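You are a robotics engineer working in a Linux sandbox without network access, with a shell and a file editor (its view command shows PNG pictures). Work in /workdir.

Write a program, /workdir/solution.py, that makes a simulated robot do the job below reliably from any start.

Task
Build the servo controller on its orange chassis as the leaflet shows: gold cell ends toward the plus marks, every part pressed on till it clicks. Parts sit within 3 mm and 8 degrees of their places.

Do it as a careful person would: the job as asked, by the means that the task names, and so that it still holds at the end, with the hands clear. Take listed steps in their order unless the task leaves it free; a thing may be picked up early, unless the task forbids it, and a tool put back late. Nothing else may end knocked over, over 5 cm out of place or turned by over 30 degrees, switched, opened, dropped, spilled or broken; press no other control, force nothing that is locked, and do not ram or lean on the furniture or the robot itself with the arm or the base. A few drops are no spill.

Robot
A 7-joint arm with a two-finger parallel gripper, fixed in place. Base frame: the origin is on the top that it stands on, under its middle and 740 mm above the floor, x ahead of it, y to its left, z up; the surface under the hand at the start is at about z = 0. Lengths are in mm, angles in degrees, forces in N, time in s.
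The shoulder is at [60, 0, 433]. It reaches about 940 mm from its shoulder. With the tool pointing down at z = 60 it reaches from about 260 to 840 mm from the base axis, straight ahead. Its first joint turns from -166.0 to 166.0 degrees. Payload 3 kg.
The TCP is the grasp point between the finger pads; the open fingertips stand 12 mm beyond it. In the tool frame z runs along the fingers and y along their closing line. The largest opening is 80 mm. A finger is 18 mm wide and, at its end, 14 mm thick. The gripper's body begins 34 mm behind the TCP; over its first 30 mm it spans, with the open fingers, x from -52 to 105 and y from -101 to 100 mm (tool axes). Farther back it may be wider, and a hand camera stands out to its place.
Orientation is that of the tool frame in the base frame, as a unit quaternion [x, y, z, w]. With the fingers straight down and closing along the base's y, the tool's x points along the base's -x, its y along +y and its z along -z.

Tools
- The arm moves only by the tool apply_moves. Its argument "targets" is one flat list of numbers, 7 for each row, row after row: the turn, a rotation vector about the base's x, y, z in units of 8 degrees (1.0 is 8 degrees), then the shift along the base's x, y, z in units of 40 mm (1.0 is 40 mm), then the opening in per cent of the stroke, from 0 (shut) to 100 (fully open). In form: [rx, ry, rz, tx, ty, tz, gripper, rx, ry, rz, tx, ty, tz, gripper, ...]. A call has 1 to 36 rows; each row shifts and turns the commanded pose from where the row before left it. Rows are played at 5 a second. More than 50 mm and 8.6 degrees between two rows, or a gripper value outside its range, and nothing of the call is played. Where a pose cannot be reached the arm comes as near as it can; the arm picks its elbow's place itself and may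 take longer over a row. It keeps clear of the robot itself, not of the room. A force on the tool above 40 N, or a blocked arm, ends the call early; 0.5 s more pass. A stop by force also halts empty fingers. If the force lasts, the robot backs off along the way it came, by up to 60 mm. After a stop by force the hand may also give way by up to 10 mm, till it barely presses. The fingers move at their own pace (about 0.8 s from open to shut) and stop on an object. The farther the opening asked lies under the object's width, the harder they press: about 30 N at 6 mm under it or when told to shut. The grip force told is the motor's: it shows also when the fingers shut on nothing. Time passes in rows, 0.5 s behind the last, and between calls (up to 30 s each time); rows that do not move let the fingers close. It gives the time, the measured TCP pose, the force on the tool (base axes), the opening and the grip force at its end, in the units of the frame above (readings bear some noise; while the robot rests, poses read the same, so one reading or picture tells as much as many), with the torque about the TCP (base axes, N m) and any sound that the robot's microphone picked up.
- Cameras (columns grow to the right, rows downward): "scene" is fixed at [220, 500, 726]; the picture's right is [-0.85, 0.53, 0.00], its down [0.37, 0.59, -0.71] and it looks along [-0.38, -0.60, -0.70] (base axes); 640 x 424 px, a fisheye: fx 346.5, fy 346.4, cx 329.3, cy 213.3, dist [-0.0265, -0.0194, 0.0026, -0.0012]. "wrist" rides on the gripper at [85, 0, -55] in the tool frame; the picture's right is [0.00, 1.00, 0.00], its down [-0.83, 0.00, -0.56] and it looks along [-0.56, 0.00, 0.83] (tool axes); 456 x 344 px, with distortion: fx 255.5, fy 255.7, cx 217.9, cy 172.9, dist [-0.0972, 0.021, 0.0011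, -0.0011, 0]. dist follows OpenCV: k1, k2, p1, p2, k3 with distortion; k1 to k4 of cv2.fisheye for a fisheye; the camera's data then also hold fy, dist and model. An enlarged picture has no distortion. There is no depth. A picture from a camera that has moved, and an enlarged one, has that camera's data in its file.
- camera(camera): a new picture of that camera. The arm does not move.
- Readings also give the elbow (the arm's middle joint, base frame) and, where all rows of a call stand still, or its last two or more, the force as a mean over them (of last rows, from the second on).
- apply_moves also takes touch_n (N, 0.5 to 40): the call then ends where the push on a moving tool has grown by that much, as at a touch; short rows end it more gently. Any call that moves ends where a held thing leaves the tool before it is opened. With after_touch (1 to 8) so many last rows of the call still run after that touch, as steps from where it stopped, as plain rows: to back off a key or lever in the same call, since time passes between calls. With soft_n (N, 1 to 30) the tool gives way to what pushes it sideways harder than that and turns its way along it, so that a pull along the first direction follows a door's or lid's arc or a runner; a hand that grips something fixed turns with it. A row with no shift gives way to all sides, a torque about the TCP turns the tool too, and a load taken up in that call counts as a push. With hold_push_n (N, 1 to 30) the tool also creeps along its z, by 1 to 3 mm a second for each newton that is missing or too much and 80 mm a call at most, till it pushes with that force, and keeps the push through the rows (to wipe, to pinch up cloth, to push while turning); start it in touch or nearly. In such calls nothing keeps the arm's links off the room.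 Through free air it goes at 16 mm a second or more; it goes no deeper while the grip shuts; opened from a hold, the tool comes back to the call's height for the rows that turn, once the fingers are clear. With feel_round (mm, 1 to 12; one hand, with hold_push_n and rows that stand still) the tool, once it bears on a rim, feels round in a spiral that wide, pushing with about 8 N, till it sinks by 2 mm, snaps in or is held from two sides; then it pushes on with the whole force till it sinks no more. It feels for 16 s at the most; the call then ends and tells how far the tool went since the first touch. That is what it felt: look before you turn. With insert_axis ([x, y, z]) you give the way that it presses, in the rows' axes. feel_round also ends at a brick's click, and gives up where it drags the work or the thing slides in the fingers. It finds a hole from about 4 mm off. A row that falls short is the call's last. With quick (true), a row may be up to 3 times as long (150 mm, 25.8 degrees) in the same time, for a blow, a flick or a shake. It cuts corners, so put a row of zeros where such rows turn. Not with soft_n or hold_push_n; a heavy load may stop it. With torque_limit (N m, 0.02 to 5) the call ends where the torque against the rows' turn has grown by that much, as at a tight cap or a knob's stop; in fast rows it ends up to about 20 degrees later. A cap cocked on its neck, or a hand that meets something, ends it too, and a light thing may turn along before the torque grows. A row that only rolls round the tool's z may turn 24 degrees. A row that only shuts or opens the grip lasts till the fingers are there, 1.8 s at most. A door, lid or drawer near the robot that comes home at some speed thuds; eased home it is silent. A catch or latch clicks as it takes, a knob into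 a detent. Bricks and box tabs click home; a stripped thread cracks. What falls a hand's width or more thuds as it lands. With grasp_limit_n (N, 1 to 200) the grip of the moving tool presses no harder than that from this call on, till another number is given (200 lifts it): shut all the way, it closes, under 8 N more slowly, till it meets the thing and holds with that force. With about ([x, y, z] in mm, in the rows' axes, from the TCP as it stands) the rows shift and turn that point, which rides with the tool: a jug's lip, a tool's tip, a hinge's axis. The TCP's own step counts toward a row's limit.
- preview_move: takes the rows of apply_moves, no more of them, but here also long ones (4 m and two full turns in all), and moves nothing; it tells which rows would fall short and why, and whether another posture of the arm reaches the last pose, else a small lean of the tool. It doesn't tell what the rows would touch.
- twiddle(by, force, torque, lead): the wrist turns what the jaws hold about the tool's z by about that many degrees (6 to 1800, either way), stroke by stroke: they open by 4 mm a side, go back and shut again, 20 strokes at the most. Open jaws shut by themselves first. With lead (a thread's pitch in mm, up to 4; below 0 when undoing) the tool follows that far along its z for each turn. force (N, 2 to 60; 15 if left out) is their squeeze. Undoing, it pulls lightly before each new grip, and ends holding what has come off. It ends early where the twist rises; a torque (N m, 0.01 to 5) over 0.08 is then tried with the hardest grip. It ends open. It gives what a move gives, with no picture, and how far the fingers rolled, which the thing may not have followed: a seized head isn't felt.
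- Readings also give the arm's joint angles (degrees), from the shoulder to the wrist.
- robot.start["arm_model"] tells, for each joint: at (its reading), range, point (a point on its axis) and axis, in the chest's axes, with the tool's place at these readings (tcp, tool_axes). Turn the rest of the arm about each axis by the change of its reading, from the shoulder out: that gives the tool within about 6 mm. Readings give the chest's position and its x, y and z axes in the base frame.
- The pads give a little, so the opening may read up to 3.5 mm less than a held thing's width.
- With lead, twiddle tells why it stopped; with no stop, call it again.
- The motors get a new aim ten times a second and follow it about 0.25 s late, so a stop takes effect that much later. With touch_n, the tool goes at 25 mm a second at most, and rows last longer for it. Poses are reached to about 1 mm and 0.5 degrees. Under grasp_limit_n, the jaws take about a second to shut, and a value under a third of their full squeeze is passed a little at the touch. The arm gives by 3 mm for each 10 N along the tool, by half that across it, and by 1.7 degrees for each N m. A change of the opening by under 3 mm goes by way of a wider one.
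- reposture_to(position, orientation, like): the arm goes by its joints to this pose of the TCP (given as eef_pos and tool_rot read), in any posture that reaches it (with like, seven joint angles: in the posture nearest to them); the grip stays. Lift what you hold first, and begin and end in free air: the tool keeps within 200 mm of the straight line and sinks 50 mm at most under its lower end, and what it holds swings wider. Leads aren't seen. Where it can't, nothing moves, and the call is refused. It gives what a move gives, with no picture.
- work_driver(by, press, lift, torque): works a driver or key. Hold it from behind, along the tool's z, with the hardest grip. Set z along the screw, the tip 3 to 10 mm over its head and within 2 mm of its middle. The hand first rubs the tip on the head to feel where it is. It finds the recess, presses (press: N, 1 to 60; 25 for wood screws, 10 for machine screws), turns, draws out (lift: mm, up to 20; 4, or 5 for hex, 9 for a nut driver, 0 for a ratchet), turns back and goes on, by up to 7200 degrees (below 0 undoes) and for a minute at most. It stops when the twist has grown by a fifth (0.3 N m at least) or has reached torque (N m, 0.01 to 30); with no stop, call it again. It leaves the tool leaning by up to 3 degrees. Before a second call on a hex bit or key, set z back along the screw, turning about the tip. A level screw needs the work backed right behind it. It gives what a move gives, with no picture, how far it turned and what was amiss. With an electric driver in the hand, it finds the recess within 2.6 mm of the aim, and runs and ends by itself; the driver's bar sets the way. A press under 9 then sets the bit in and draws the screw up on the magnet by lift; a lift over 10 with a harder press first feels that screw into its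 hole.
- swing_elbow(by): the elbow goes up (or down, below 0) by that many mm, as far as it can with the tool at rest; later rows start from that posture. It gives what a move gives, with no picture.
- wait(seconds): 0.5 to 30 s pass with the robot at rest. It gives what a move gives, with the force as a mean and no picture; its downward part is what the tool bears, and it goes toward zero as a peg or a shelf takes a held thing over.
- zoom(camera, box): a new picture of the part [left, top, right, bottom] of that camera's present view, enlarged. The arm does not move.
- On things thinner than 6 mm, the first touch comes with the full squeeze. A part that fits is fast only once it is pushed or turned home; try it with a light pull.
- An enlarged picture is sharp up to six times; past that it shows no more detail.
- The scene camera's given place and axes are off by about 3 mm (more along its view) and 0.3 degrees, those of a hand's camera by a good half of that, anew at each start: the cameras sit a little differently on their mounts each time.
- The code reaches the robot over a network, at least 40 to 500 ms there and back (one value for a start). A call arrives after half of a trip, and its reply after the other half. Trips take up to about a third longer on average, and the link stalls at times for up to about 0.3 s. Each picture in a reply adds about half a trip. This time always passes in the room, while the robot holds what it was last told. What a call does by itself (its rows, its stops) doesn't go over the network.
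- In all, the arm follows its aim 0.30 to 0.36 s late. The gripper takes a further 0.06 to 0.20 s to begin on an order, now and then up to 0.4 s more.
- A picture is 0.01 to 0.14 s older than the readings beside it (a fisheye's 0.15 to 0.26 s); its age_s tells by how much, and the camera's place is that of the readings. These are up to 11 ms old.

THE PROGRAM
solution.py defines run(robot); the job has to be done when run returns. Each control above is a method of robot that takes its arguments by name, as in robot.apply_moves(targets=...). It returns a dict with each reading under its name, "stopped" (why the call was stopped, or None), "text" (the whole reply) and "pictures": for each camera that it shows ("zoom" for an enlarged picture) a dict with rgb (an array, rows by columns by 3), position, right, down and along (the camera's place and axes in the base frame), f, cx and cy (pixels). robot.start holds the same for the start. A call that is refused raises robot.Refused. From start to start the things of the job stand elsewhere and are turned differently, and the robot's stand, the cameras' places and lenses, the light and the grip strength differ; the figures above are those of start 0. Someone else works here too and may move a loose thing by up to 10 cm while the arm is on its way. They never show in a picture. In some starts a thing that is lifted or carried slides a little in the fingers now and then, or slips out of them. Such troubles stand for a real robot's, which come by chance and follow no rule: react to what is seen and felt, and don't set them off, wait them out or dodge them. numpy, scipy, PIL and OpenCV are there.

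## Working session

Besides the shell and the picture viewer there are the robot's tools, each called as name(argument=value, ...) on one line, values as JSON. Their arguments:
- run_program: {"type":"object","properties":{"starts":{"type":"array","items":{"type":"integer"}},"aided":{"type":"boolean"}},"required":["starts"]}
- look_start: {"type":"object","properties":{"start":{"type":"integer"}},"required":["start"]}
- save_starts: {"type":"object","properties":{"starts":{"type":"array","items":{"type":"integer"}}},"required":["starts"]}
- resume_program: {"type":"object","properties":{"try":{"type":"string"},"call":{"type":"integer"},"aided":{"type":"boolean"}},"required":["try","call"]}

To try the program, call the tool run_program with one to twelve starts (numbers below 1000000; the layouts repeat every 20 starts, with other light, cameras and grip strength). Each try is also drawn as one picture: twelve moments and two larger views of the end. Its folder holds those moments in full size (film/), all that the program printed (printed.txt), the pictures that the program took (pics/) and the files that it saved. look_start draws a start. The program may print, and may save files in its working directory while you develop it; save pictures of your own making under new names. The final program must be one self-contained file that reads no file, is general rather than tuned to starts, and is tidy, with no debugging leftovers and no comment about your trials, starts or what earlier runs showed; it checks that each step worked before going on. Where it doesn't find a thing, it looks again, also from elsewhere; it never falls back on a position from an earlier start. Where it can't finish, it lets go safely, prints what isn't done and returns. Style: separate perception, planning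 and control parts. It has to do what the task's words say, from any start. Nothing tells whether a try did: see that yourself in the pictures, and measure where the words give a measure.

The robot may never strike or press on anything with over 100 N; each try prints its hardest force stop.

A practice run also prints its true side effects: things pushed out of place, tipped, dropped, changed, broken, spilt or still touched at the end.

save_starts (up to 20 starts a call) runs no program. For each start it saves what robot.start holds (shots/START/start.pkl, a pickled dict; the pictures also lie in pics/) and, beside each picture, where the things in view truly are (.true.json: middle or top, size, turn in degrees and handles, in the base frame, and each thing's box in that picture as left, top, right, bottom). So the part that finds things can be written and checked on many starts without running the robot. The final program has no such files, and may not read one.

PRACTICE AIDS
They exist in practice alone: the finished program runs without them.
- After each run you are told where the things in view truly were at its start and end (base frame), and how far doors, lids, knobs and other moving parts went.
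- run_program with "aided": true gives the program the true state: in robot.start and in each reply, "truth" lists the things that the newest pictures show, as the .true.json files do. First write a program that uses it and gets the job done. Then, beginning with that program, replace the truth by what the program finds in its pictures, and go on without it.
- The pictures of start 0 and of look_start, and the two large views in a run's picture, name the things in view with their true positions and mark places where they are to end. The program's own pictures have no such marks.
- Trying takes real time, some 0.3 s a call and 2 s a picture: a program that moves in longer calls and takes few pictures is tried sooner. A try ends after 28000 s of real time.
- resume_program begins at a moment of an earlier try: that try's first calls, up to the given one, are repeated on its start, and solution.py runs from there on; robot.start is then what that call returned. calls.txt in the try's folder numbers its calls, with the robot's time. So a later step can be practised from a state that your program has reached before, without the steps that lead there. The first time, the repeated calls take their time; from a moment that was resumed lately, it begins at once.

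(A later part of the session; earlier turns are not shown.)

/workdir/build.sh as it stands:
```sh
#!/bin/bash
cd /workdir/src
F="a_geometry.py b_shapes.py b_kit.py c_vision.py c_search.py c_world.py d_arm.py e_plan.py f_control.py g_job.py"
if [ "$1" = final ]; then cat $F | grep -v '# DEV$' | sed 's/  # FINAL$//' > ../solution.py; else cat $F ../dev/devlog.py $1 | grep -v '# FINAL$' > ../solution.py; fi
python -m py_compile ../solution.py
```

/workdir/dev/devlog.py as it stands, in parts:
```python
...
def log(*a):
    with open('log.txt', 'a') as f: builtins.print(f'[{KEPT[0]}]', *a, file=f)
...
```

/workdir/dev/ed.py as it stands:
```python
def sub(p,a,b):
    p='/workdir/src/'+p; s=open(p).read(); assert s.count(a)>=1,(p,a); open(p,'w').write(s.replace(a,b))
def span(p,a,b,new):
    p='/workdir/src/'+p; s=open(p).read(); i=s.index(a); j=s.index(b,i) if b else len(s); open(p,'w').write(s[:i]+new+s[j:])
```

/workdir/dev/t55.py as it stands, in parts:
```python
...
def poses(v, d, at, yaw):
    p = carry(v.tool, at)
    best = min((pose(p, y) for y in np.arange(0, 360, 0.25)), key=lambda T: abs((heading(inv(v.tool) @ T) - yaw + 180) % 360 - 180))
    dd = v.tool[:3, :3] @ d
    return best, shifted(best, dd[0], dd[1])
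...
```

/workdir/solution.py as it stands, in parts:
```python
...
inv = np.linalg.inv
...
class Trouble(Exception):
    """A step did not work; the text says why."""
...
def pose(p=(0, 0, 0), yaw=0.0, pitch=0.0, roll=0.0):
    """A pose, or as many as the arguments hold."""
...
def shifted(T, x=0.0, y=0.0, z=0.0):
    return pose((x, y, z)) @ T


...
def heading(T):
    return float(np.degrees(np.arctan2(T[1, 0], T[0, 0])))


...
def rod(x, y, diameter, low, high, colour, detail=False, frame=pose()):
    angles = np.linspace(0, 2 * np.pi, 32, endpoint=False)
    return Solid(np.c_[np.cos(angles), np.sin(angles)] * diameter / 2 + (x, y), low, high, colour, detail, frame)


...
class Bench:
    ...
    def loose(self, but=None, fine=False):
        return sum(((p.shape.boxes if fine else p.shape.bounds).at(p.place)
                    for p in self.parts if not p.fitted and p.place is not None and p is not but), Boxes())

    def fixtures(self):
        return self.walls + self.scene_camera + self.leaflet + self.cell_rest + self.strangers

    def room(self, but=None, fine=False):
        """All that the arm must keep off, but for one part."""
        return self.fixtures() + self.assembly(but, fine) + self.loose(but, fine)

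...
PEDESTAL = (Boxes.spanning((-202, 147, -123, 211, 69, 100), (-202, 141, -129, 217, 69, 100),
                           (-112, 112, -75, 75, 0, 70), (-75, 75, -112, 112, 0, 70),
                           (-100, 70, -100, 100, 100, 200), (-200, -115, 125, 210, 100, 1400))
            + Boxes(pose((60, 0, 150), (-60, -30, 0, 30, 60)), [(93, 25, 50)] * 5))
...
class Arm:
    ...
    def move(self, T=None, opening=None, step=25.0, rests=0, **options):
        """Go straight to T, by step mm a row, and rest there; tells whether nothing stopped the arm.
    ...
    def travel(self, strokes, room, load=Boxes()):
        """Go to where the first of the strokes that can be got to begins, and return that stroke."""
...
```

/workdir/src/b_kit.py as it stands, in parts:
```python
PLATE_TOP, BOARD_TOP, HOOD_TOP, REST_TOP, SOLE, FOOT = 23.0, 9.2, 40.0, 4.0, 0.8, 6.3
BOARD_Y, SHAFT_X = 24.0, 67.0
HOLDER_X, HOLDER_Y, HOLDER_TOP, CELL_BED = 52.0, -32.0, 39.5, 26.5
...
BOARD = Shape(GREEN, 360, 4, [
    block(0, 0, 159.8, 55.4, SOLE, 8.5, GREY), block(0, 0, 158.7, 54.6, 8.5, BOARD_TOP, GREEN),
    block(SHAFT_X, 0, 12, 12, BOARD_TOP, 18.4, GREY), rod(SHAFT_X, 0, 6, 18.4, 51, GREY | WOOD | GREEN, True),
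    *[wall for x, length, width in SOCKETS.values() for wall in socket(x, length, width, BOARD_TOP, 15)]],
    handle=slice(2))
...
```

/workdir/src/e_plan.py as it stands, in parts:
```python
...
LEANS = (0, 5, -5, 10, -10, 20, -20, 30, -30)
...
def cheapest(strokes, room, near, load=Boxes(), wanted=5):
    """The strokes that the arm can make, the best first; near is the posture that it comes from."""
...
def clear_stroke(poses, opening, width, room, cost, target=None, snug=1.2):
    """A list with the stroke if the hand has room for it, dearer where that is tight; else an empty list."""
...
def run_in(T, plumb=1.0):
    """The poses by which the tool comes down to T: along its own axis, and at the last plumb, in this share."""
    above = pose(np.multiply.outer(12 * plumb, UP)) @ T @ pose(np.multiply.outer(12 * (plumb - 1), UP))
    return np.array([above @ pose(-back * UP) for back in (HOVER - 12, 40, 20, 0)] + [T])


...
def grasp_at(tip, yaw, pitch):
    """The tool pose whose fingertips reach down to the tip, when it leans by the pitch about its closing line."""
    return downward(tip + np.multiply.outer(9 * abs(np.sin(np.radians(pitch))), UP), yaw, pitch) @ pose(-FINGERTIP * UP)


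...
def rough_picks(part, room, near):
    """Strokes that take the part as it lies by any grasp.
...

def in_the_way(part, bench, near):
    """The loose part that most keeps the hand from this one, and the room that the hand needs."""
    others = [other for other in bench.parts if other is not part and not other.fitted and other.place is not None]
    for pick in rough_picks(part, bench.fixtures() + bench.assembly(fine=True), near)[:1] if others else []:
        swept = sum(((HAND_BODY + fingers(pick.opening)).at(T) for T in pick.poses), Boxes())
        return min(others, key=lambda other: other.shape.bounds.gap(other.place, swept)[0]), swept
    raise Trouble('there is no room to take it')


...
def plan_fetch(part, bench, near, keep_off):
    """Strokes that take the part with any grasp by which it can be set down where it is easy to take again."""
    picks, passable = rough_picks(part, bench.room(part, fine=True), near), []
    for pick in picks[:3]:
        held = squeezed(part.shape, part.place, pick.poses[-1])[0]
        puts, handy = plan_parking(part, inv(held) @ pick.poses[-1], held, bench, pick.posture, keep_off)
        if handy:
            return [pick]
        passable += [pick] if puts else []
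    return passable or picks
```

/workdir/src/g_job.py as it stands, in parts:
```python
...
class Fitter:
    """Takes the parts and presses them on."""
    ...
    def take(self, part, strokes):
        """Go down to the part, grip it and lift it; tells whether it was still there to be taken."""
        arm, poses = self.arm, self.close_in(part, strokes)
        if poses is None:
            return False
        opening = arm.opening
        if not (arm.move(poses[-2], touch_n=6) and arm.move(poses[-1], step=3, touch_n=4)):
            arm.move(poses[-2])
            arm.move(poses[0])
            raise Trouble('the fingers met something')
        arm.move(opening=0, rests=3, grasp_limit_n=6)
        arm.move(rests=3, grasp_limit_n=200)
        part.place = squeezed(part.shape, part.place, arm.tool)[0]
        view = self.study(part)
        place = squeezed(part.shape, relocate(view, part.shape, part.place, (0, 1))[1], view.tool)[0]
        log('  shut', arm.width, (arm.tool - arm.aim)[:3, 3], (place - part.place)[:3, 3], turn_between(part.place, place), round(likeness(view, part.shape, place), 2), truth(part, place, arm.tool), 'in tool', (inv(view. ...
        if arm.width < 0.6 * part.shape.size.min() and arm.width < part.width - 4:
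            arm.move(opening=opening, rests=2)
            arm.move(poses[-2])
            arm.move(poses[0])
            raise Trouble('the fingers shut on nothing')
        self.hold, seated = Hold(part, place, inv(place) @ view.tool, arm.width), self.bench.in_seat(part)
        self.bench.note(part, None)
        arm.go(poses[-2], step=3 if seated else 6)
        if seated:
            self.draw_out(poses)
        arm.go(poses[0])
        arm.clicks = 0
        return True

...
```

View /workdir/dev/m.png

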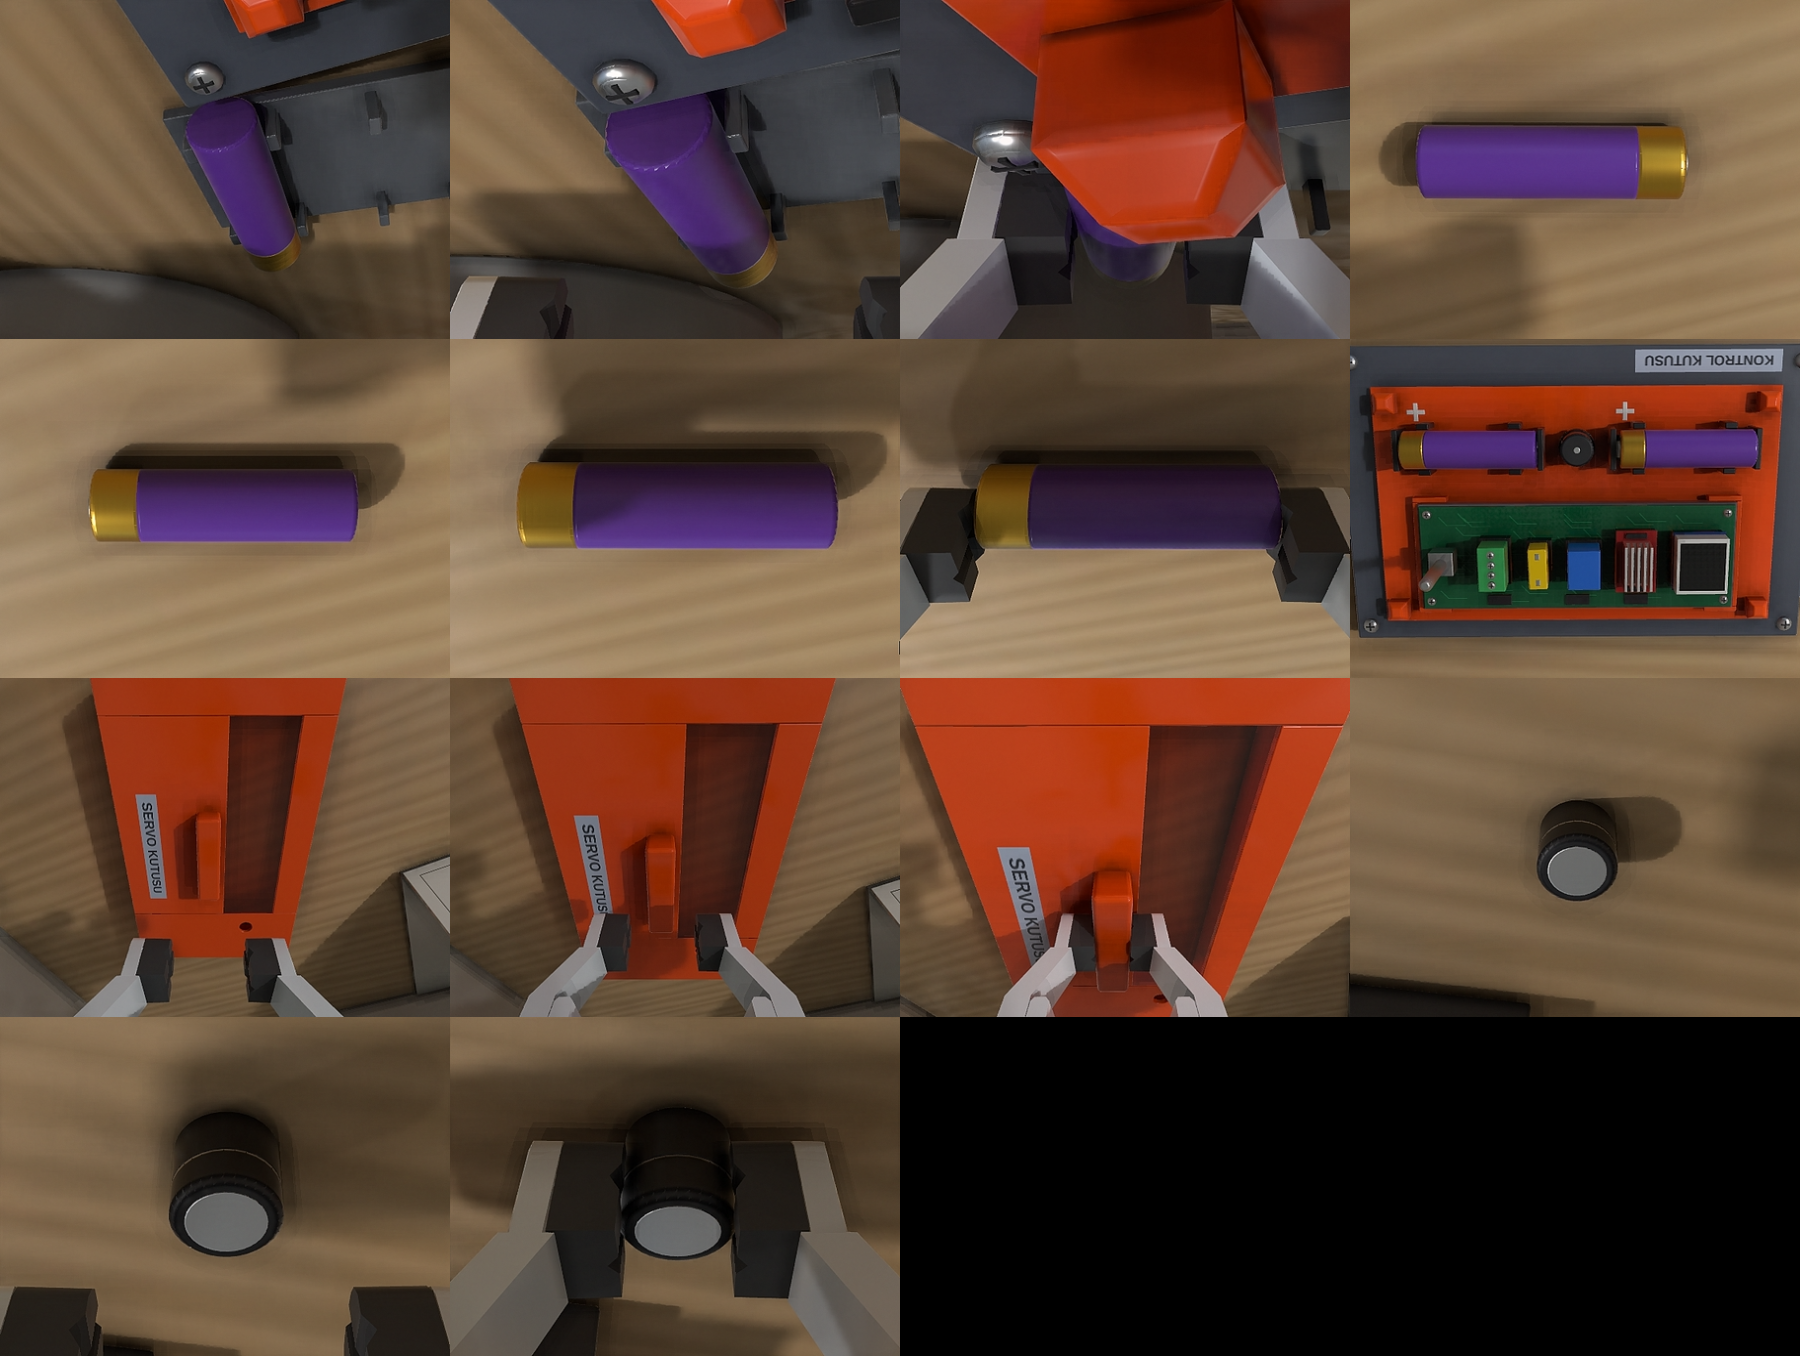

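```bash
cd /workdir/dev; export OMP_NUM_THREADS=1 PYTHONPATH=.:$PYTHONPATH; python - <<'E'
from ed import *
sub('b_kit.py','BOARD_Y, SHAFT_X = 24.0, 67.0','BOARD_Y, SHAFT_X, SHAFT = 24.0, 67.0, 6.0')
sub('b_kit.py','rod(SHAFT_X, 0, 6, 18.4, 51,','rod(SHAFT_X, 0, SHAFT, 18.4, 51,')
sub('e_plan.py','''def in_the_way(part, bench, near):
''','''def shaft_picks(board, room, near):
    """Strokes that take the board by its shaft, for when no finger fits beside it; best with the camera over it."""
    strokes = []
    for flip, pitch in itertools.product((0, 180), LEANS):
        tool = board.place @ grasp_at((SHAFT_X, 0, 24), flip, pitch)
        strokes += clear_stroke(run_in(tool), SHAFT + 18, SHAFT, room, abs(pitch) + flip / 6)
    return cheapest(strokes, room, near)


def in_the_way(part, bench, near):
''')
sub('e_plan.py','''    picks, passable = rough_picks(part, bench.room(part, fine=True), near), []
''','''    room, passable = bench.room(part, fine=True), []
    picks = rough_picks(part, room, near) or (shaft_picks(part, room, near) if part.shape is BOARD else [])
''')
sub('g_job.py','''        if arm.width < 0.6 * part.shape.size.min() and arm.width < part.width - 4:
''','''        if arm.width < (SHAFT / 2 if part.shape is BOARD else min(0.6 * part.shape.size.min(), part.width - 4)):
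''')
E
cat > beside.py <<'E'
_seat_plain, LAID = Fitter.seat, []
def _seat_beside(self, part):
    if part.shape is not BOARD: raise SystemExit
    if LAID: return _seat_plain(self, part)
    LAID.append(1)
    arm, b, hold = self.arm, self.bench, self.hold
    rng = np.random.default_rng(int(abs(b.chassis[0, 3]) * 100))
    strokes = []
    for _ in range(80):
        gap, flip, side = rng.uniform(1, 7), rng.choice([0, 180]), rng.choice(4, p=[.55, .15, .15, .15])
        rel = [pose((rng.uniform(-30, 30), 101.6 + gap, 0), flip), pose((rng.uniform(-30, 30), -108.8 - gap, 0), flip),
               pose((147.7 + gap, -3, 0), 90 + flip), pose((-147.7 - gap, -3, 0), 90 + flip)][side]
        T = b.chassis @ rel
        if BOARD.bounds.gap(T, b.loose(part) + b.fixtures() + PEDESTAL)[0] > 2:
            strokes += clear_stroke([shifted(T @ hold.grasp, z=z) for z in (80, 50, 21)], 66, 56, b.room(part, True), 10 * side, T)
    stroke = arm.travel(cheapest(strokes, b.room(), arm.posture, hold.load), b.room(), hold.load)
    arm.move(stroke.poses[-1], touch_n=4); arm.move(opening=66, rests=2); arm.move(stroke.poses[0]); arm.move(opening=0, rests=3)
    log('LAID', (inv(b.chassis) @ stroke.target)[:3, 3], heading(inv(b.chassis) @ stroke.target))
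    raise Trouble('laid beside the base on purpose')
Fitter.seat = _seat_beside
_fit_all = Fitter.fit
def _fit_board(self, part):
    if part.shape is not BOARD: raise Trouble('the practice ends here')
    _fit_all(self, part)
Fitter.fit = _fit_board
TRIES = 7
E
cd ..; ./build.sh final; awk 'length>120 {print FNR": "length}' solution.py; ./build.sh ../dev/beside.py
```

```text
(no output)
```

run_program(starts=[161,163,165,166,167,168,171,174,176,179], aided=true)

```text
start 161: the program ran to its end; ended at 198 s after 186 calls; force stops 0; side effects: none; picture: runs/067_start161/film.png
truly, at the start (base frame, mm): main board middle [169.0, 344.0, 26.0], turned -50.0 degrees; driver module middle [97.0, 311.0, 11.0], turned 47.0 degrees; relay middle [278.0, 367.0, 11.0], turned 76.0 degrees; fuse middle [416.0, 214.0, 10.0], turned -9.0 degrees; terminal block middle [382.0, 163.0, 10.0], turned 54.0 degrees; buzzer middle [279.0, 223.0, 9.0], turned 18.0 degrees; lithium cell middle [518.0, -156.0, 9.0], turned 163.0 degrees; lithium cell middle [380.0, -286.0, 9.0], turned -124.0 degrees; controller hood middle [583.0, -33.0, 29.0], turned -34.0 degrees; knob middle [417.0, -18.0, 9.0], turned 145.0 degrees; servo controller leaflet middle [520.0, 308.0, 133.0], turned -45.0 degrees
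truly, at the end (base frame, mm): main board middle [314.0, 102.0, 49.0], turned -45.0 degrees; display module middle [3.0, 244.0, 9.0], turned -16.0 degrees; driver module middle [97.0, 311.0, 11.0], turned 47.0 degrees; relay middle [278.0, 367.0, 11.0], turned 76.0 degrees; terminal block middle [382.0, 163.0, 10.0], turned 54.0 degrees; buzzer middle [279.0, 223.0, 9.0], turned 18.0 degrees; lithium cell middle [518.0, -156.0, 9.0], turned 163.0 degrees; lithium cell middle [380.0, -286.0, 9.0], turned -124.0 degrees; controller hood middle [583.0, -33.0, 29.0], turned -34.0 degrees; knob middle [417.0, -18.0, 9.0], turned 145.0 degrees; cell rest middle [371.0, -95.0, 7.0], turned -45.0 degrees; servo controller leaflet middle [520.0, 308.0, 133.0], turned -45.0 degrees
truly, parts that move: lower arm link turns from -20 (shut) to 40 (open) degrees: 25 at the start, 25 to 25 on the way, 25 at the end
Trouble with the main board: there is no clear way for the arm.
Giving up: the practice ends here.
Not fitted: display module, driver module, relay, fuse, terminal block, buzzer, first cell, second cell, hood, knob.

start 163: the program ran to its end; ended at 266 s after 175 calls; force stops 0; side effects: none; picture: runs/067_start163/film.png
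truly, at the start (base frame, mm): main board middle [395.0, -149.0, 26.0], turned 38.0 degrees; display module middle [273.0, 50.0, 9.0], turned -63.0 degrees; driver module middle [381.0, 1.0, 11.0], turned -71.0 degrees; relay middle [324.0, -93.0, 11.0], turned -143.0 degrees; terminal block middle [383.0, 60.0, 10.0], turned -40.0 degrees; buzzer middle [110.0, -335.0, 9.0], turned 100.0 degrees; lithium cell middle [170.0, -419.0, 9.0], turned -115.0 degrees; lithium cell middle [254.0, -264.0, 9.0], turned -129.0 degrees; controller hood middle [30.0, -521.0, 29.0], turned 9.0 degrees; knob middle [8.0, -350.0, 9.0], turned -146.0 degrees; joint servo middle [504.0, 105.0, 16.0], turned 51.0 degrees; index pin middle [481.0, 205.0, 33.0], turned -135.0 degrees; joint servo middle [546.0, 153.0, 16.0], turned -129.0 degrees; counterweight middle [594.0, 78.0, 7.0], turned -135.0 degrees; thumb nut middle [435.0, 152.0, 7.0], turned -135.0 degrees; lower arm link middle [680.0, 225.0, 132.0], turned to 25.0 degrees (shut -20.0, open 40.0)
truly, at the end (base frame, mm): main board middle [208.0, -208.0, 49.0], turned -135.0 degrees; display module middle [273.0, 50.0, 9.0], turned -63.0 degrees; driver module middle [381.0, 1.0, 11.0], turned -71.0 degrees; relay middle [324.0, -93.0, 11.0], turned -143.0 degrees; fuse middle [253.0, -62.0, 10.0], turned -128.0 degrees; buzzer middle [110.0, -335.0, 9.0], turned 100.0 degrees; lithium cell middle [170.0, -419.0, 9.0], turned -115.0 degrees; lithium cell middle [254.0, -264.0, 9.0], turned -129.0 degrees; controller hood middle [30.0, -521.0, 29.0], turned 9.0 degrees; knob middle [8.0, -350.0, 9.0], turned -146.0 degrees; cell rest middle [11.0, -265.0, 7.0], turned -135.0 degrees; servo controller leaflet middle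 [431.0, -406.0, 133.0], turned -136.0 degrees
truly, parts that move: lower arm link turns from -20 (shut) to 40 (open) degrees: 25 at the start, 25 to 25 on the way, 25 at the end; forearm link turns from -30 (shut) to 45 (open) degrees: 25 at the start, 25 to 25 on the way, 25 at the end; arm turret turns from -135 (shut) to 45 (open) degrees: -90 at the start, -90 to -90 on the way, -90 at the end
Trouble with the main board: there is no clear way for the arm.
Giving up: the practice ends here.
Not fitted: display module, driver module, relay, fuse, terminal block, buzzer, first cell, second cell, hood, knob.

start 165: the program ran to its end; ended at 232 s after 176 calls; force stops 0; side effects: none; picture: runs/067_start165/film.png
truly, at the start (base frame, mm): main board middle [438.0, 452.0, 26.0], turned -20.0 degrees; display module middle [360.0, 217.0, 9.0], turned 171.0 degrees; driver module middle [281.0, 365.0, 11.0], turned -160.0 degrees; relay middle [176.0, 409.0, 11.0], turned -68.0 degrees; fuse middle [316.0, 316.0, 10.0], turned 115.0 degrees; terminal block middle [437.0, 215.0, 10.0], turned 91.0 degrees; buzzer middle [148.0, 327.0, 9.0], turned -115.0 degrees; lithium cell middle [429.0, 36.0, 9.0], turned -153.0 degrees; controller hood middle [329.0, -241.0, 29.0], turned 14.0 degrees; knob middle [371.0, 93.0, 9.0], turned -108.0 degrees; servo controller leaflet middle [595.0, 161.0, 133.0], turned -91.0 degrees; joint servo middle [282.0, 580.0, 16.0], turned 96.0 degrees; cell rest middle [195.0, -30.0, 7.0], turned -90.0 degrees; thumb nut middle [200.0, 565.0, 7.0], turned -90.0 degrees; counterweight middle [365.0, 625.0, 7.0], turned -90.0 degrees
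truly, at the end (base frame, mm): main board middle [294.0, 150.0, 49.0], turned -90.0 degrees; display module middle [360.0, 217.0, 9.0], turned 171.0 degrees; driver module middle [281.0, 365.0, 11.0], turned -160.0 degrees; relay middle [176.0, 409.0, 11.0], turned -68.0 degrees; fuse middle [316.0, 316.0, 10.0], turned 115.0 degrees; terminal block middle [437.0, 215.0, 10.0], turned 91.0 degrees; buzzer middle [148.0, 327.0, 9.0], turned -115.0 degrees; lithium cell middle [94.0, -195.0, 9.0], turned 143.0 degrees; lithium cell middle [429.0, 36.0, 9.0], turned -153.0 degrees; controller hood middle [329.0, -241.0, 29.0], turned 14.0 degrees; knob middle [371.0, 93.0, 9.0], turned -108.0 degrees; cell rest middle [195.0, -30.0, 7.0], turned -90.0 degrees; servo controller leaflet middle [595.0, 161.0, 133.0], turned -91.0 degrees
Trouble with the main board: there is no clear way for the arm.
Giving up: the practice ends here.
Not fitted: display module, driver module, relay, fuse, terminal block, buzzer, first cell, second cell, hood, knob.

start 166: the program ran to its end; ended at 481 s after 230 calls; force stops 0; side effects: none; picture: runs/067_start166/film.png
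truly, at the start (base frame, mm): main board middle [431.0, 469.0, 26.0], turned -74.0 degrees; display module middle [216.0, 441.0, 9.0], turned 162.0 degrees; driver module middle [323.0, 461.0, 11.0], turned 90.0 degrees; relay middle [329.0, 399.0, 11.0], turned -95.0 degrees; fuse middle [257.0, 617.0, 10.0], turned 91.0 degrees; terminal block middle [364.0, 129.0, 10.0], turned 161.0 degrees; buzzer middle [234.0, 543.0, 9.0], turned 86.0 degrees; lithium cell middle [240.0, -15.0, 9.0], turned 25.0 degrees; lithium cell middle [390.0, 296.0, 9.0], turned -69.0 degrees; controller hood middle [383.0, -44.0, 29.0], turned -78.0 degrees; knob middle [236.0, -97.0, 9.0], turned 50.0 degrees; joint servo middle [282.0, 680.0, 16.0], turned 96.0 degrees; thumb nut middle [200.0, 665.0, 7.0], turned -90.0 degrees; servo controller leaflet middle [595.0, 306.0, 133.0], turned -90.0 degrees; joint servo middle [278.0, 745.0, 16.0], turned -84.0 degrees; pin stand middle [195.0, 735.0, 11.0], turned -90.0 degrees
truly, at the end (base frame, mm): main board middle [294.0, 250.0, 49.0], turned -90.0 degrees; display module middle [216.0, 441.0, 9.0], turned 162.0 degrees; driver module middle [323.0, 461.0, 11.0], turned 90.0 degrees; relay middle [329.0, 399.0, 11.0], turned -95.0 degrees; fuse middle [257.0, 617.0, 10.0], turned 91.0 degrees; terminal block middle [364.0, 129.0, 10.0], turned 161.0 degrees; buzzer middle [234.0, 543.0, 9.0], turned 86.0 degrees; lithium cell middle [240.0, -15.0, 9.0], turned 25.0 degrees; lithium cell middle [390.0, 296.0, 9.0], turned -69.0 degrees; controller hood middle [383.0, -44.0, 29.0], turned -78.0 degrees; knob middle [236.0, -97.0, 9.0], turned 50.0 degrees; cell rest middle [195.0, 70.0, 7.0], turned -90.0 degrees; servo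 controller leaflet middle [595.0, 306.0, 133.0], turned -90.0 degrees
Trouble with the main board: the arm was stopped: stopped in row 3: the held thing left the tool; the commanded pose is now the measured one.
The main board is no longer in the fingers.
Trouble with the main board: there is no clear way for the arm.
Giving up: the practice ends here.
Not fitted: display module, driver module, relay, fuse, terminal block, buzzer, first cell, second cell, hood, knob.

start 167: the program ran to its end; ended at 399 s after 267 calls; force stops 0; side effects: none; picture: runs/067_start167/film.png
truly, at the start (base frame, mm): main board middle [215.0, 298.0, 26.0], turned 31.0 degrees; display module middle [161.0, 90.0, 9.0], turned -137.0 degrees; driver module middle [266.0, 132.0, 11.0], turned 168.0 degrees; relay middle [372.0, 271.0, 11.0], turned -107.0 degrees; fuse middle [235.0, 94.0, 10.0], turned -57.0 degrees; terminal block middle [296.0, 223.0, 10.0], turned 132.0 degrees; buzzer middle [202.0, 168.0, 9.0], turned 48.0 degrees; lithium cell middle [590.0, -61.0, 9.0], turned 165.0 degrees; lithium cell middle [350.0, -133.0, 13.0], turned 150.0 degrees; controller hood middle [597.0, -267.0, 29.0], turned 153.0 degrees; knob middle [507.0, 38.0, 9.0], turned -23.0 degrees; servo controller leaflet middle [591.0, 237.0, 133.0], turned -45.0 degrees; cell rest middle [338.0, -154.0, 7.0], turned -30.0 degrees
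truly, at the end (base frame, mm): main board middle [385.0, 31.0, 49.0], turned -45.0 degrees; display module middle [161.0, 90.0, 9.0], turned -137.0 degrees; driver module middle [266.0, 132.0, 11.0], turned 168.0 degrees; relay middle [372.0, 271.0, 11.0], turned -107.0 degrees; fuse middle [235.0, 94.0, 10.0], turned -57.0 degrees; terminal block middle [296.0, 223.0, 10.0], turned 132.0 degrees; buzzer middle [202.0, 168.0, 9.0], turned 48.0 degrees; lithium cell middle [590.0, -61.0, 9.0], turned 165.0 degrees; lithium cell middle [350.0, -133.0, 13.0], turned 150.0 degrees; controller hood middle [597.0, -267.0, 29.0], turned 153.0 degrees; knob middle [507.0, 38.0, 9.0], turned -23.0 degrees; cell rest middle [338.0, -154.0, 7.0], turned -30.0 degrees; servo controller leaflet middle [591.0, 237.0, 133.0], turned -45.0 degrees
truly, parts that move: lower arm link turns from -20 (shut) to 40 (open) degrees: 25 at the start, 25 to 25 on the way, 25 at the end; forearm link turns from -30 (shut) to 45 (open) degrees: 25 at the start, 25 to 25 on the way, 25 at the end
The main board is not where it was.
Trouble with the main board: laid beside the base on purpose.
The main board is no longer in the fingers.
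Giving up: the practice ends here.
Not fitted: display module, driver module, relay, fuse, terminal block, buzzer, first cell, second cell, hood, knob.

start 168: the program ran to its end; ended at 394 s after 260 calls; force stops 0; side effects: none; picture: runs/067_start168/film.png
truly, at the start (base frame, mm): main board middle [400.0, 363.0, 26.0], turned -99.0 degrees; display module middle [368.0, 211.0, 9.0], turned 99.0 degrees; driver module middle [248.0, 417.0, 11.0], turned -125.0 degrees; relay middle [90.0, 366.0, 11.0], turned -115.0 degrees; fuse middle [526.0, 439.0, 10.0], turned -13.0 degrees; terminal block middle [413.0, 239.0, 10.0], turned 88.0 degrees; buzzer middle [166.0, 435.0, 9.0], turned -29.0 degrees; lithium cell middle [283.0, -28.0, 9.0], turned -82.0 degrees; lithium cell middle [188.0, -142.0, 9.0], turned 74.0 degrees; controller hood middle [428.0, -140.0, 29.0], turned 172.0 degrees; knob middle [442.0, 34.0, 9.0], turned -48.0 degrees; servo controller leaflet middle [587.0, 170.0, 133.0], turned -92.0 degrees
truly, at the end (base frame, mm): main board middle [294.0, 150.0, 49.0], turned -90.0 degrees; display module middle [368.0, 211.0, 9.0], turned 99.0 degrees; driver module middle [248.0, 417.0, 11.0], turned -125.0 degrees; relay middle [90.0, 366.0, 11.0], turned -115.0 degrees; fuse middle [526.0, 439.0, 10.0], turned -13.0 degrees; terminal block middle [413.0, 239.0, 10.0], turned 88.0 degrees; buzzer middle [166.0, 435.0, 9.0], turned -29.0 degrees; lithium cell middle [283.0, -28.0, 9.0], turned -82.0 degrees; lithium cell middle [188.0, -142.0, 9.0], turned 74.0 degrees; controller hood middle [428.0, -140.0, 29.0], turned 172.0 degrees; knob middle [442.0, 34.0, 9.0], turned -48.0 degrees; cell rest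 middle [195.0, -30.0, 7.0], turned -90.0 degrees; servo controller leaflet middle [587.0, 170.0, 133.0], turned -92.0 degrees
Trouble with the main board: the arm was stopped: stopped in row 3: the held thing left the tool; the commanded pose is now the measured one.
The main board is no longer in the fingers.
Trouble with the main board: laid beside the base on purpose.
The main board is no longer in the fingers.
Giving up: the practice ends here.
Not fitted: display module, driver module, relay, fuse, terminal block, buzzer, first cell, second cell, hood, knob.

start 171: the program ran to its end; ended at 398 s after 232 calls; force stops 0; side effects: none; picture: runs/067_start171/film.png
truly, at the start (base frame, mm): main board middle [412.0, -173.0, 26.0], turned 59.0 degrees; display module middle [695.0, 46.0, 9.0], turned 14.0 degrees; driver module middle [394.0, 220.0, 11.0], turned -88.0 degrees; relay middle [321.0, 222.0, 11.0], turned 20.0 degrees; fuse middle [569.0, 1.0, 10.0], turned 75.0 degrees; terminal block middle [478.0, 134.0, 10.0], turned 6.0 degrees; buzzer middle [507.0, 94.0, 9.0], turned 105.0 degrees; lithium cell middle [98.0, -255.0, 9.0], turned 118.0 degrees; lithium cell middle [281.0, -145.0, 9.0], turned -129.0 degrees; controller hood middle [209.0, -363.0, 29.0], turned -142.0 degrees; knob middle [175.0, -219.0, 9.0], turned -160.0 degrees; servo controller leaflet middle [591.0, -238.0, 133.0], turned -135.0 degrees; cell rest middle [187.0, -88.0, 7.0], turned -135.0 degrees
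truly, at the end (base frame, mm): main board middle [385.0, -31.0, 49.0], turned -135.0 degrees; display module middle [695.0, 46.0, 9.0], turned 14.0 degrees; driver module middle [394.0, 220.0, 11.0], turned -88.0 degrees; relay middle [321.0, 222.0, 11.0], turned 20.0 degrees; fuse middle [569.0, 1.0, 10.0], turned 75.0 degrees; terminal block middle [478.0, 134.0, 10.0], turned 6.0 degrees; buzzer middle [507.0, 94.0, 9.0], turned 105.0 degrees; lithium cell middle [98.0, -255.0, 9.0], turned 118.0 degrees; lithium cell middle [281.0, -145.0, 9.0], turned -129.0 degrees; controller hood middle [209.0, -363.0, 29.0], turned -142.0 degrees; knob middle [175.0, -219.0, 9.0], turned -160.0 degrees; cell rest middle [187.0, -88.0, 7.0], turned -135.0 degrees; servo controller leaflet middle [591.0, -238.0, 133.0], turned -135.0 degrees
truly, parts that move: lower arm link turns from -20 (shut) to 40 (open) degrees: 25 at the start, 25 to 25 on the way, 25 at the end; arm turret turns from -135 (shut) to 45 (open) degrees: -90 at the start, -90 to -90 on the way, -90 at the end
Trouble with the main board: laid beside the base on purpose.
The main board is no longer in the fingers.
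Giving up: the practice ends here.
Not fitted: display module, driver module, relay, fuse, terminal block, buzzer, first cell, second cell, hood, knob.

start 174: the program ran to its end; ended at 274 s after 173 calls; force stops 0; side effects: none; picture: runs/067_start174/film.png
truly, at the start (base frame, mm): main board middle [341.0, 471.0, 26.0], turned 94.0 degrees; display module middle [170.0, 320.0, 9.0], turned 102.0 degrees; driver module middle [447.0, 138.0, 11.0], turned 62.0 degrees; relay middle [338.0, 347.0, 11.0], turned 29.0 degrees; fuse middle [430.0, 192.0, 10.0], turned -81.0 degrees; terminal block middle [290.0, 288.0, 10.0], turned 7.0 degrees; buzzer middle [372.0, 276.0, 9.0], turned -168.0 degrees; lithium cell middle [314.0, -231.0, 9.0], turned 90.0 degrees; lithium cell middle [472.0, -177.0, 9.0], turned -41.0 degrees; controller hood middle [365.0, -33.0, 29.0], turned -175.0 degrees; knob middle [337.0, -162.0, 9.0], turned -4.0 degrees; servo controller leaflet middle [592.0, 146.0, 133.0], turned -92.0 degrees; cell rest middle [195.0, -30.0, 7.0], turned -90.0 degrees; joint servo middle [282.0, 580.0, 16.0], turned 96.0 degrees; thumb nut middle [200.0, 565.0, 7.0], turned -90.0 degrees
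truly, at the end (base frame, mm): main board middle [294.0, 150.0, 49.0], turned -90.0 degrees; display module middle [170.0, 320.0, 9.0], turned 102.0 degrees; driver module middle [447.0, 138.0, 11.0], turned 62.0 degrees; relay middle [338.0, 347.0, 11.0], turned 29.0 degrees; fuse middle [430.0, 192.0, 10.0], turned -81.0 degrees; terminal block middle [290.0, 288.0, 10.0], turned 7.0 degrees; buzzer middle [372.0, 276.0, 9.0], turned -168.0 degrees; lithium cell middle [314.0, -231.0, 9.0], turned 90.0 degrees; controller hood middle [365.0, -33.0, 29.0], turned -175.0 degrees; knob middle [337.0, -162.0, 9.0], turned -4.0 degrees; cell rest middle [195.0, -30.0, 7.0], turned -90.0 degrees; servo controller leaflet middle [592.0, 146.0, 133.0], turned -92.0 degrees
Could not look at [258. 151.]: there is no clear way for the arm
Trouble with the main board: there is no clear way for the arm.
Giving up: the practice ends here.
Not fitted: display module, driver module, relay, fuse, terminal block, buzzer, first cell, second cell, hood, knob.

start 176: the program ran to its end; ended at 260 s after 196 calls; force stops 0; side effects: none; picture: runs/067_start176/film.png
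truly, at the start (base frame, mm): main board middle [403.0, 366.0, 26.0], turned 3.0 degrees; display module middle [321.0, 232.0, 9.0], turned 143.0 degrees; driver module middle [417.0, 91.0, 11.0], turned -164.0 degrees; relay middle [113.0, 259.0, 11.0], turned 79.0 degrees; fuse middle [209.0, 182.0, 10.0], turned -165.0 degrees; terminal block middle [440.0, 186.0, 10.0], turned -1.0 degrees; buzzer middle [291.0, 302.0, 9.0], turned -6.0 degrees; lithium cell middle [204.0, -114.0, 13.0], turned -89.0 degrees; lithium cell middle [344.0, -125.0, 9.0], turned -9.0 degrees; controller hood middle [378.0, -319.0, 29.0], turned -120.0 degrees; servo controller leaflet middle [587.0, 84.0, 133.0], turned -92.0 degrees
truly, at the end (base frame, mm): main board middle [294.0, 50.0, 49.0], turned -90.0 degrees; display module middle [321.0, 232.0, 9.0], turned 143.0 degrees; driver module middle [417.0, 91.0, 11.0], turned -164.0 degrees; relay middle [113.0, 259.0, 11.0], turned 79.0 degrees; fuse middle [209.0, 182.0, 10.0], turned -165.0 degrees; terminal block middle [440.0, 186.0, 10.0], turned -1.0 degrees; buzzer middle [291.0, 302.0, 9.0], turned -6.0 degrees; lithium cell middle [204.0, -114.0, 13.0], turned -89.0 degrees; lithium cell middle [344.0, -125.0, 9.0], turned -9.0 degrees; controller hood middle [378.0, -319.0, 29.0], turned -120.0 degrees; knob middle [133.0, -185.0, 9.0], turned 15.0 degrees; cell rest middle [228.0, -114.0, 7.0], turned -89.0 degrees; servo controller leaflet middle [587.0, 84.0, 133.0], turned -92.0 degrees
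Trouble with the main board: there is no clear way for the arm.
Giving up: the practice ends here.
Not fitted: display module, driver module, relay, fuse, terminal block, buzzer, first cell, second cell, hood, knob.

start 179: the program ran to its end; ended at 206 s after 162 calls; force stops 0; side effects: none; picture: runs/067_start179/film.png
truly, at the start (base frame, mm): main board middle [665.0, -37.0, 26.0], turned -126.0 degrees; display module middle [474.0, -105.0, 9.0], turned -159.0 degrees; driver module middle [399.0, 32.0, 11.0], turned -116.0 degrees; relay middle [503.0, -13.0, 11.0], turned 119.0 degrees; fuse middle [224.0, 211.0, 10.0], turned -34.0 degrees; terminal block middle [541.0, 162.0, 10.0], turned 72.0 degrees; buzzer middle [402.0, 98.0, 9.0], turned 24.0 degrees; lithium cell middle [333.0, -208.0, 9.0], turned -29.0 degrees; lithium cell middle [88.0, -255.0, 9.0], turned 35.0 degrees; controller hood middle [199.0, -358.0, 29.0], turned 37.0 degrees; index pin middle [587.0, 311.0, 33.0], turned -135.0 degrees; thumb nut middle [541.0, 258.0, 7.0], turned -135.0 degrees; joint servo middle [610.0, 211.0, 16.0], turned 51.0 degrees; pin stand middle [587.0, 311.0, 11.0], turned -135.0 degrees; joint servo middle [653.0, 259.0, 16.0], turned -129.0 degrees; counterweight middle [700.0, 184.0, 7.0], turned -135.0 degrees
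truly, at the end (base frame, mm): main board middle [314.0, -102.0, 49.0], turned -135.0 degrees; display module middle [474.0, -105.0, 9.0], turned -159.0 degrees; driver module middle [399.0, 32.0, 11.0], turned -116.0 degrees; relay middle [503.0, -13.0, 11.0], turned 119.0 degrees; fuse middle [224.0, 211.0, 10.0], turned -34.0 degrees; terminal block middle [541.0, 162.0, 10.0], turned 72.0 degrees; buzzer middle [402.0, 98.0, 9.0], turned 24.0 degrees; lithium cell middle [333.0, -208.0, 9.0], turned -29.0 degrees; lithium cell middle [88.0, -255.0, 9.0], turned 35.0 degrees; controller hood middle [199.0, -358.0, 29.0], turned 37.0 degrees; cell rest middle [117.0, -159.0, 7.0], turned -135.0 degrees; servo controller leaflet middle [494.0, -332.0, 133.0], turned -134.0 degrees
truly, parts that move: lower arm link turns from -20 (shut) to 40 (open) degrees: 25 at the start, 25 to 25 on the way, 25 at the end; forearm link turns from -30 (shut) to 45 (open) degrees: 25 at the start, 25 to 25 on the way, 25 at the end
Trouble with the main board: there is no clear way for the arm.
Giving up: the practice ends here.
Not fitted: display module, driver module, relay, fuse, terminal block, buzzer, first cell, second cell, hood, knob.
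```

```bash
cd /workdir; cp final_v3.py solution.py; for d in runs/067*; do echo "## $d"; awk '/LAID|Trouble/{f=1} f' $d/log.txt | grep -vE " z \[|force before|REFUSED|seek|TRUTH|stopped in row|Not fitted|== disp|on purpose|practice ends" | cut -c1-190; done
```

```text
## runs/067_start161
[88] PRINT Trouble with the main board: there is no clear way for the arm.
[88]  park at [188. 488.] lean 0
[90]  hover 0.66 14 71 [ 68.  34.   5. 132. -12.  14. -46.] T[1.  0.  0.5] yaw -0.2 tilt 0
[94]   shut 55.5 [ 0.  -0.3 -0.2] [ 0.   0.2 -0. ] [-0.   0.  -0.1] 0.7 T[-0.5  0.2 -0.6] yaw -0.3 tilt 0 in tool [-0.9  0.  13.6] 0.0
[94]  seat 13 [  28.   23.  -22.  156. -107.   -9.  -20.] centred by [0. 0. 0.]
[94]   in    [-0.  -0.1 -2.4] [-0.4  0.1  0.7]
[94]     call 183 snap None [ 0.4 -0.   2.6]
[94]   press main board [-0.   0.1  0.8] [ 0.4 -0.   2.6] 1
## runs/067_start163
[72] PRINT Trouble with the main board: there is no clear way for the arm.
[72]  park at [524. -40.] lean 10
[74]  hover 0.77 72 71 [ 33.  35. -25. 140.  26.   9.  68.] T[0.  0.  0.5] yaw 0.1 tilt 0
[78]   shut 54.9 [ 0.5 -0.7  0.8] [ 0.1 -0.2  0. ] [ 0. -0.  0.] 0.74 T[ 0.4  0.2 -0.2] yaw 0.2 tilt 0 in tool [-12.7   0.   18.6] 0.0
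[78]  seat 39 [ -66.   25.  -16.  155. -112.  -16.  -13.] centred by [-0. -0.  0.]
[78]   in    [-0.3 -0.  -2.4] [-0.2  0.5  0.4]
[78]     call 172 snap None [ 0.8 -0.2  4.6]
[78]   press main board [-0.3  0.5  0.4] [ 0.8 -0.2  4.6] 1
## runs/067_start165
[82] PRINT Trouble with the main board: there is no clear way for the arm.
[82]  park at [ 44. 488.] lean 0
[84]  hover 0.81 12 71 [ 56.  39.  28. 131. -52.  22. -91.] T[0.  0.  0.5] yaw -0.3 tilt 0
[88]   shut 54.7 [0.  0.8 0.2] [-0.2  0.  -0. ] [-0.  -0.   0.1] 0.8 T[-0.2  0.2 -0.5] yaw -0.3 tilt 0 in tool [-0.7  0.  14.3] 0.0
[88]  seat 12 [ 13.  19.   1. 161. -91.   1.  15.] centred by [ 0. -0.  0.]
[88]   in    [-0.4 -0.1 -2.9] [-0.1  0.2  0.7]
[88]     call 173 snap None [-0.  -0.5  2.4]
[88]   press main board [0.3 0.6 0.8] [-0.  -0.5  2.4] 1
## runs/067_start166
[64] PRINT The main board is no longer in the fingers.
[74]   inspect 0.84 [ 44.5 391.2  26. ] tilt 1 T[ 0.5  0.8 -0. ] yaw 0.3 tilt 0 cpu 71
[76]  hover 0.7 38 71 [ 81.  27.   4. 150. -35.   3.  42.] T[0.5 0.8 0.2] yaw 0.3 tilt 0
[80]   shut 55.6 [-0.3 -0.  -0.2] [ 0.1  0.1 -0. ] [-0.  -0.   0.1] 0.7 T[-0.2 -0.3 -0.2] yaw 0.6 tilt 0 in tool [-0.2  0.  13.7] -0.0
[80] PRINT Trouble with the main board: there is no clear way for the arm.
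[80]  park at [ 44. 392.] lean 0
[89]   inspect 0.81 [ 44.  391.9  26.5] tilt 2 T[ 1.   0.1 -0.5] yaw 0.4 tilt 0 cpu 99
[91]  hover 0.71 38 71 [ 82.  27.   3. 150. -34.   3.  42.] T[1.  0.1 0.2] yaw 0.4 tilt 0
[95]   shut 55.4 [ 0.4  0.4 -0.9] [0.  0.2 0. ] [-0.  -0.1  0. ] 0.73 T[-0.   0.1 -0.2] yaw 0.5 tilt 0 in tool [ 0.3  0.  13.2] -0.0
[95]  seat 8 [ 39.  20.  -0. 160. -34.  -0. -17.] centred by [0. 0. 0.]
[95]   in    [ 0.2  0.  -2.8] [-2.  -1.3  0.2]
[95]     call 227 snap None [-0.5 -0.6  2.1]
[95]   press main board [-0.   0.1  0.5] [-0.5 -0.6  2.1] 1
## runs/067_start167
[103] LAID [ -24.7 -111.     0. ] 7.20023006034233e-16
[103] PRINT The main board is no longer in the fingers.
[113]   inspect 0.79 [271.5 -46.3  25.6] tilt 2 T[0.5 0.3 0.4] yaw 0.1 tilt 0 cpu 99
[115]  hover 0.75 17 24 [  3.  20.  -4. 160.  93.   1. -49.] T[0.5 0.3 0.3] yaw 0.1 tilt 0
[119]   shut 5.3 [ 0.  -0.7 -0.2] [ 0.2 -0.   0. ] [-0.  0. -0.] 0.78 T[ 0.   0.2 -0.3] yaw 0.3 tilt 0 in tool [67.1  0.  36. ] -180.0
[119]  park at [ 380. -328.] lean 0
[121]  hover 0.7 18 71 [ -5.  38. -31. 136.  60.  21.  76.] T[0.  0.  0.5] yaw -0.7 tilt 0
[125]   shut 54.9 [-0.1  0.   0.3] [-0.5 -0.2 -0. ] [0.  0.  0.1] 0.66 T[ 1.  -0.3 -0.3] yaw 0.4 tilt 0 in tool [-0.4  0.  14.5] 0.0
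[125]  seat 11 [-11.  31.  25. 139. 136. -18. 100.] centred by [0. 0. 0.]
[125]   in    [-0.3 -0.4 -3. ] [-1.3 -0.3 -0.2]
[125]     call 263 snap None [ 0.1 -0.2  1.8]
[125]   press main board [ 0.1 -0.   0.7] [ 0.1 -0.2  1.8] 1
## runs/067_start168
[76] PRINT The main board is no longer in the fingers.
[86]   inspect 0.8 [403.1 361.6  25.4] tilt 1 T[-0.1  0.4  0.6] yaw -0.5 tilt 0 cpu 52
[88]  hover 0.69 23 71 [ 36.  34.   8. 133. -18.  14. -21.] T[-0.1  0.4  0.3] yaw -0.5 tilt 0
[92]   shut 55.3 [ 0.1 -0.8  0.6] [ 0.2  0.4 -0. ] [-0. -0. -0.] 0.72 T[ 0.6 -0.4 -0.3] yaw 0.0 tilt 0 in tool [-1.1  0.  14.8] -0.0
[92]     short 158 [ 1.4 -1.  13.3] [-0.5 -0.8 -0.4] [ -0.  -0. -59.] [-0.  0. -0.] [ 51.6  35.4  -7.1 147.4 -56.5  -4.7 -77.9] 
[92] LAID [-153.3   -3.     0. ] 89.99999999999999
[92] PRINT The main board is no longer in the fingers.
[102]   inspect 0.79 [268.4 303.1  26.3] tilt 1 T[-0.4 -0.1 -0.3] yaw -0.3 tilt 0 cpu 84
[104]  hover 0.79 13 24 [ 83.  27. -25. 147.  53.  14.   8.] T[-0.4 -0.1  0.3] yaw -0.3 tilt 0
[108]   shut 5.5 [-0.3 -0.   0.4] [0.1 0.1 0. ] [-0. -0. -0.] 0.79 T[ 0.3 -0.1 -0.3] yaw -0.3 tilt 0 in tool [66.5 -0.  36.4] -180.0
[108]  park at [ 44. 512.] lean 0
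[110]  hover 0.76 24 71 [ 66.  38.  21. 128. -39.  20. -61.] T[-0.   0.   0.5] yaw -0.3 tilt 0
[114]   shut 55.1 [ 0.5  0.1 -0. ] [-0.1  0.1 -0. ] [ 0.  0. -0.] 0.8 T[-0.  -0.2 -0.3] yaw -0.3 tilt 0 in tool [-0.5  0.  13.9] 0.0
[114]  seat 13 [  8.  20.   6. 161. -91.   2.  15.] centred by [-0. -0. -0.]
[114]   in    [ 0.1  0.5 -1.8] [-0.2 -0.6  0.4]
[114]     call 257 snap None [0.6 0.7 2.5]
[114]   press main board [0.3 0.1 0.7] [0.6 0.7 2.5] 1
## runs/067_start171
[72] LAID [ -28.5 -114.9    0. ] 7.964592135340481e-16
[72] PRINT The main board is no longer in the fingers.
[82]   inspect 0.81 [306.5  85.2  24.6] tilt 3 T[-0.5  1.8  1.4] yaw 0.2 tilt 0 cpu 72
[84]  hover 0.72 24 24 [  21.   21.  -24.  161. -121.   -6. -105.] T[-0.5  1.8  0.7] yaw 0.2 tilt 0
[88]   shut 5.3 [0.1 0.5 0.3] [-0.3  0.2  0. ] [0.  0.  0.1] 0.81 T[-0.1  0.2 -0.7] yaw 0.1 tilt 0 in tool [68.3  0.  31.2] 180.0
[88]  park at [452. 368.] lean 5
[90]  hover 0.64 24 71 [ 10.  43.  28. 122. -46.  26.  -0.] T[-0.   0.   0.5] yaw 0.1 tilt 0
[94]   shut 55.1 [0.6 0.3 0.2] [-0.4 -0.2 -0. ] [0.  0.1 0.1] 0.71 T[-0.2  0.1 -0.7] yaw 0.0 tilt 0 in tool [ 0.6  0.  14.1] 0.0
[94]  seat 9 [-19.  20.   1. 160. -55.   0.  -8.] centred by [0. 0. 0.]
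[94]   in    [ 0.2 -0.1 -2.5] [ 0.2 -0.   0.7]
[94]     call 229 snap None [0.2 0.1 2.5]
[94]   press main board [-0.2 -0.2  1.1] [0.2 0.1 2.5] 1
## runs/067_start174
[69] PRINT Trouble with the main board: there is no clear way for the arm.
[69]  park at [ 44. 416.] lean 0
[71]  hover 0.76 17 71 [  44.   38.   36.  141.  -72.   22. -191.] T[-2.  -4.   0.5] yaw -0.5 tilt 0
[75]   shut 55.6 [ 0.6  0.1 -0.1] [-0.2 -0.1 -0. ] [ 0.1 -0.  -0. ] 0.74 T[ 0.8  0.2 -0.3] yaw -0.6 tilt 0 in tool [ 0.3 -0.  13.9] 0.0
[75]  seat 16 [  45.   24.  -27.  155. -107.  -11.   37.] centred by [-0.  0.  0.]
[75]   in    [-0.6 -0.3 -2.1] [ 0.1 -0.1  0.9]
[75]     call 170 snap None [ 0.9 -1.2  2.6]
[75]   press main board [0.2 0.  0.5] [ 0.9 -1.2  2.6] 1
## runs/067_start176
[102] PRINT Trouble with the main board: there is no clear way for the arm.
[102]  park at [ 44. 392.] lean 0
[104]  hover 0.7 15 71 [ 73.  28.   9. 148. -49.   6. -83.] T[ 1.  -2.   0.5] yaw -0.5 tilt 0
[108]   shut 55.2 [ 0.2 -0.2  0.5] [ 0.4 -0.2 -0. ] [-0. -0. -0.] 0.73 T[ 0.3  0.3 -0.3] yaw -0.3 tilt 0 in tool [-0.   0.  14.4] -0.0
[108]  seat 15 [  -2.   20.   -4.  159. -121.   -1.   25.] centred by [ 0. -0.  0.]
[108]   in    [-0.1 -0.  -1.8] [-0.2 -0.1  0.8]
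[108]     call 193 snap None [0.9 0.5 2.2]
[108]   press main board [-0.3  0.3  0.7] [0.9 0.5 2.2] 1
## runs/067_start179
[61] PRINT Trouble with the main board: there is no clear way for the arm.
[61]  park at [380. 248.] lean 0
[63]  hover 0.78 22 71 [ 15.  29.  12. 146. -50.   8. -68.] T[ 0.  -1.   0.5] yaw 0.2 tilt 0
[67]   shut 55.4 [ 0.5 -0.4 -0.1] [-0.2  0.2 -0. ] [ 0. -0.  0.] 0.79 T[ 0.2  0.1 -0.3] yaw 0.3 tilt 0 in tool [-0.8 -0.  13.8] 0.0
[67]  seat 11 [-36.  20.  -5. 160. -94.  -2.   8.] centred by [ 0. -0. -0.]
[67]   in    [-1.2 -0.3 -2.7] [0.7 0.3 0.8]
[67]     call 159 snap None [-0.4 -0.1  5. ]
[67]   press main board [ 0.  -0.4  0.7] [-0.4 -0.1  5. ] 1
```

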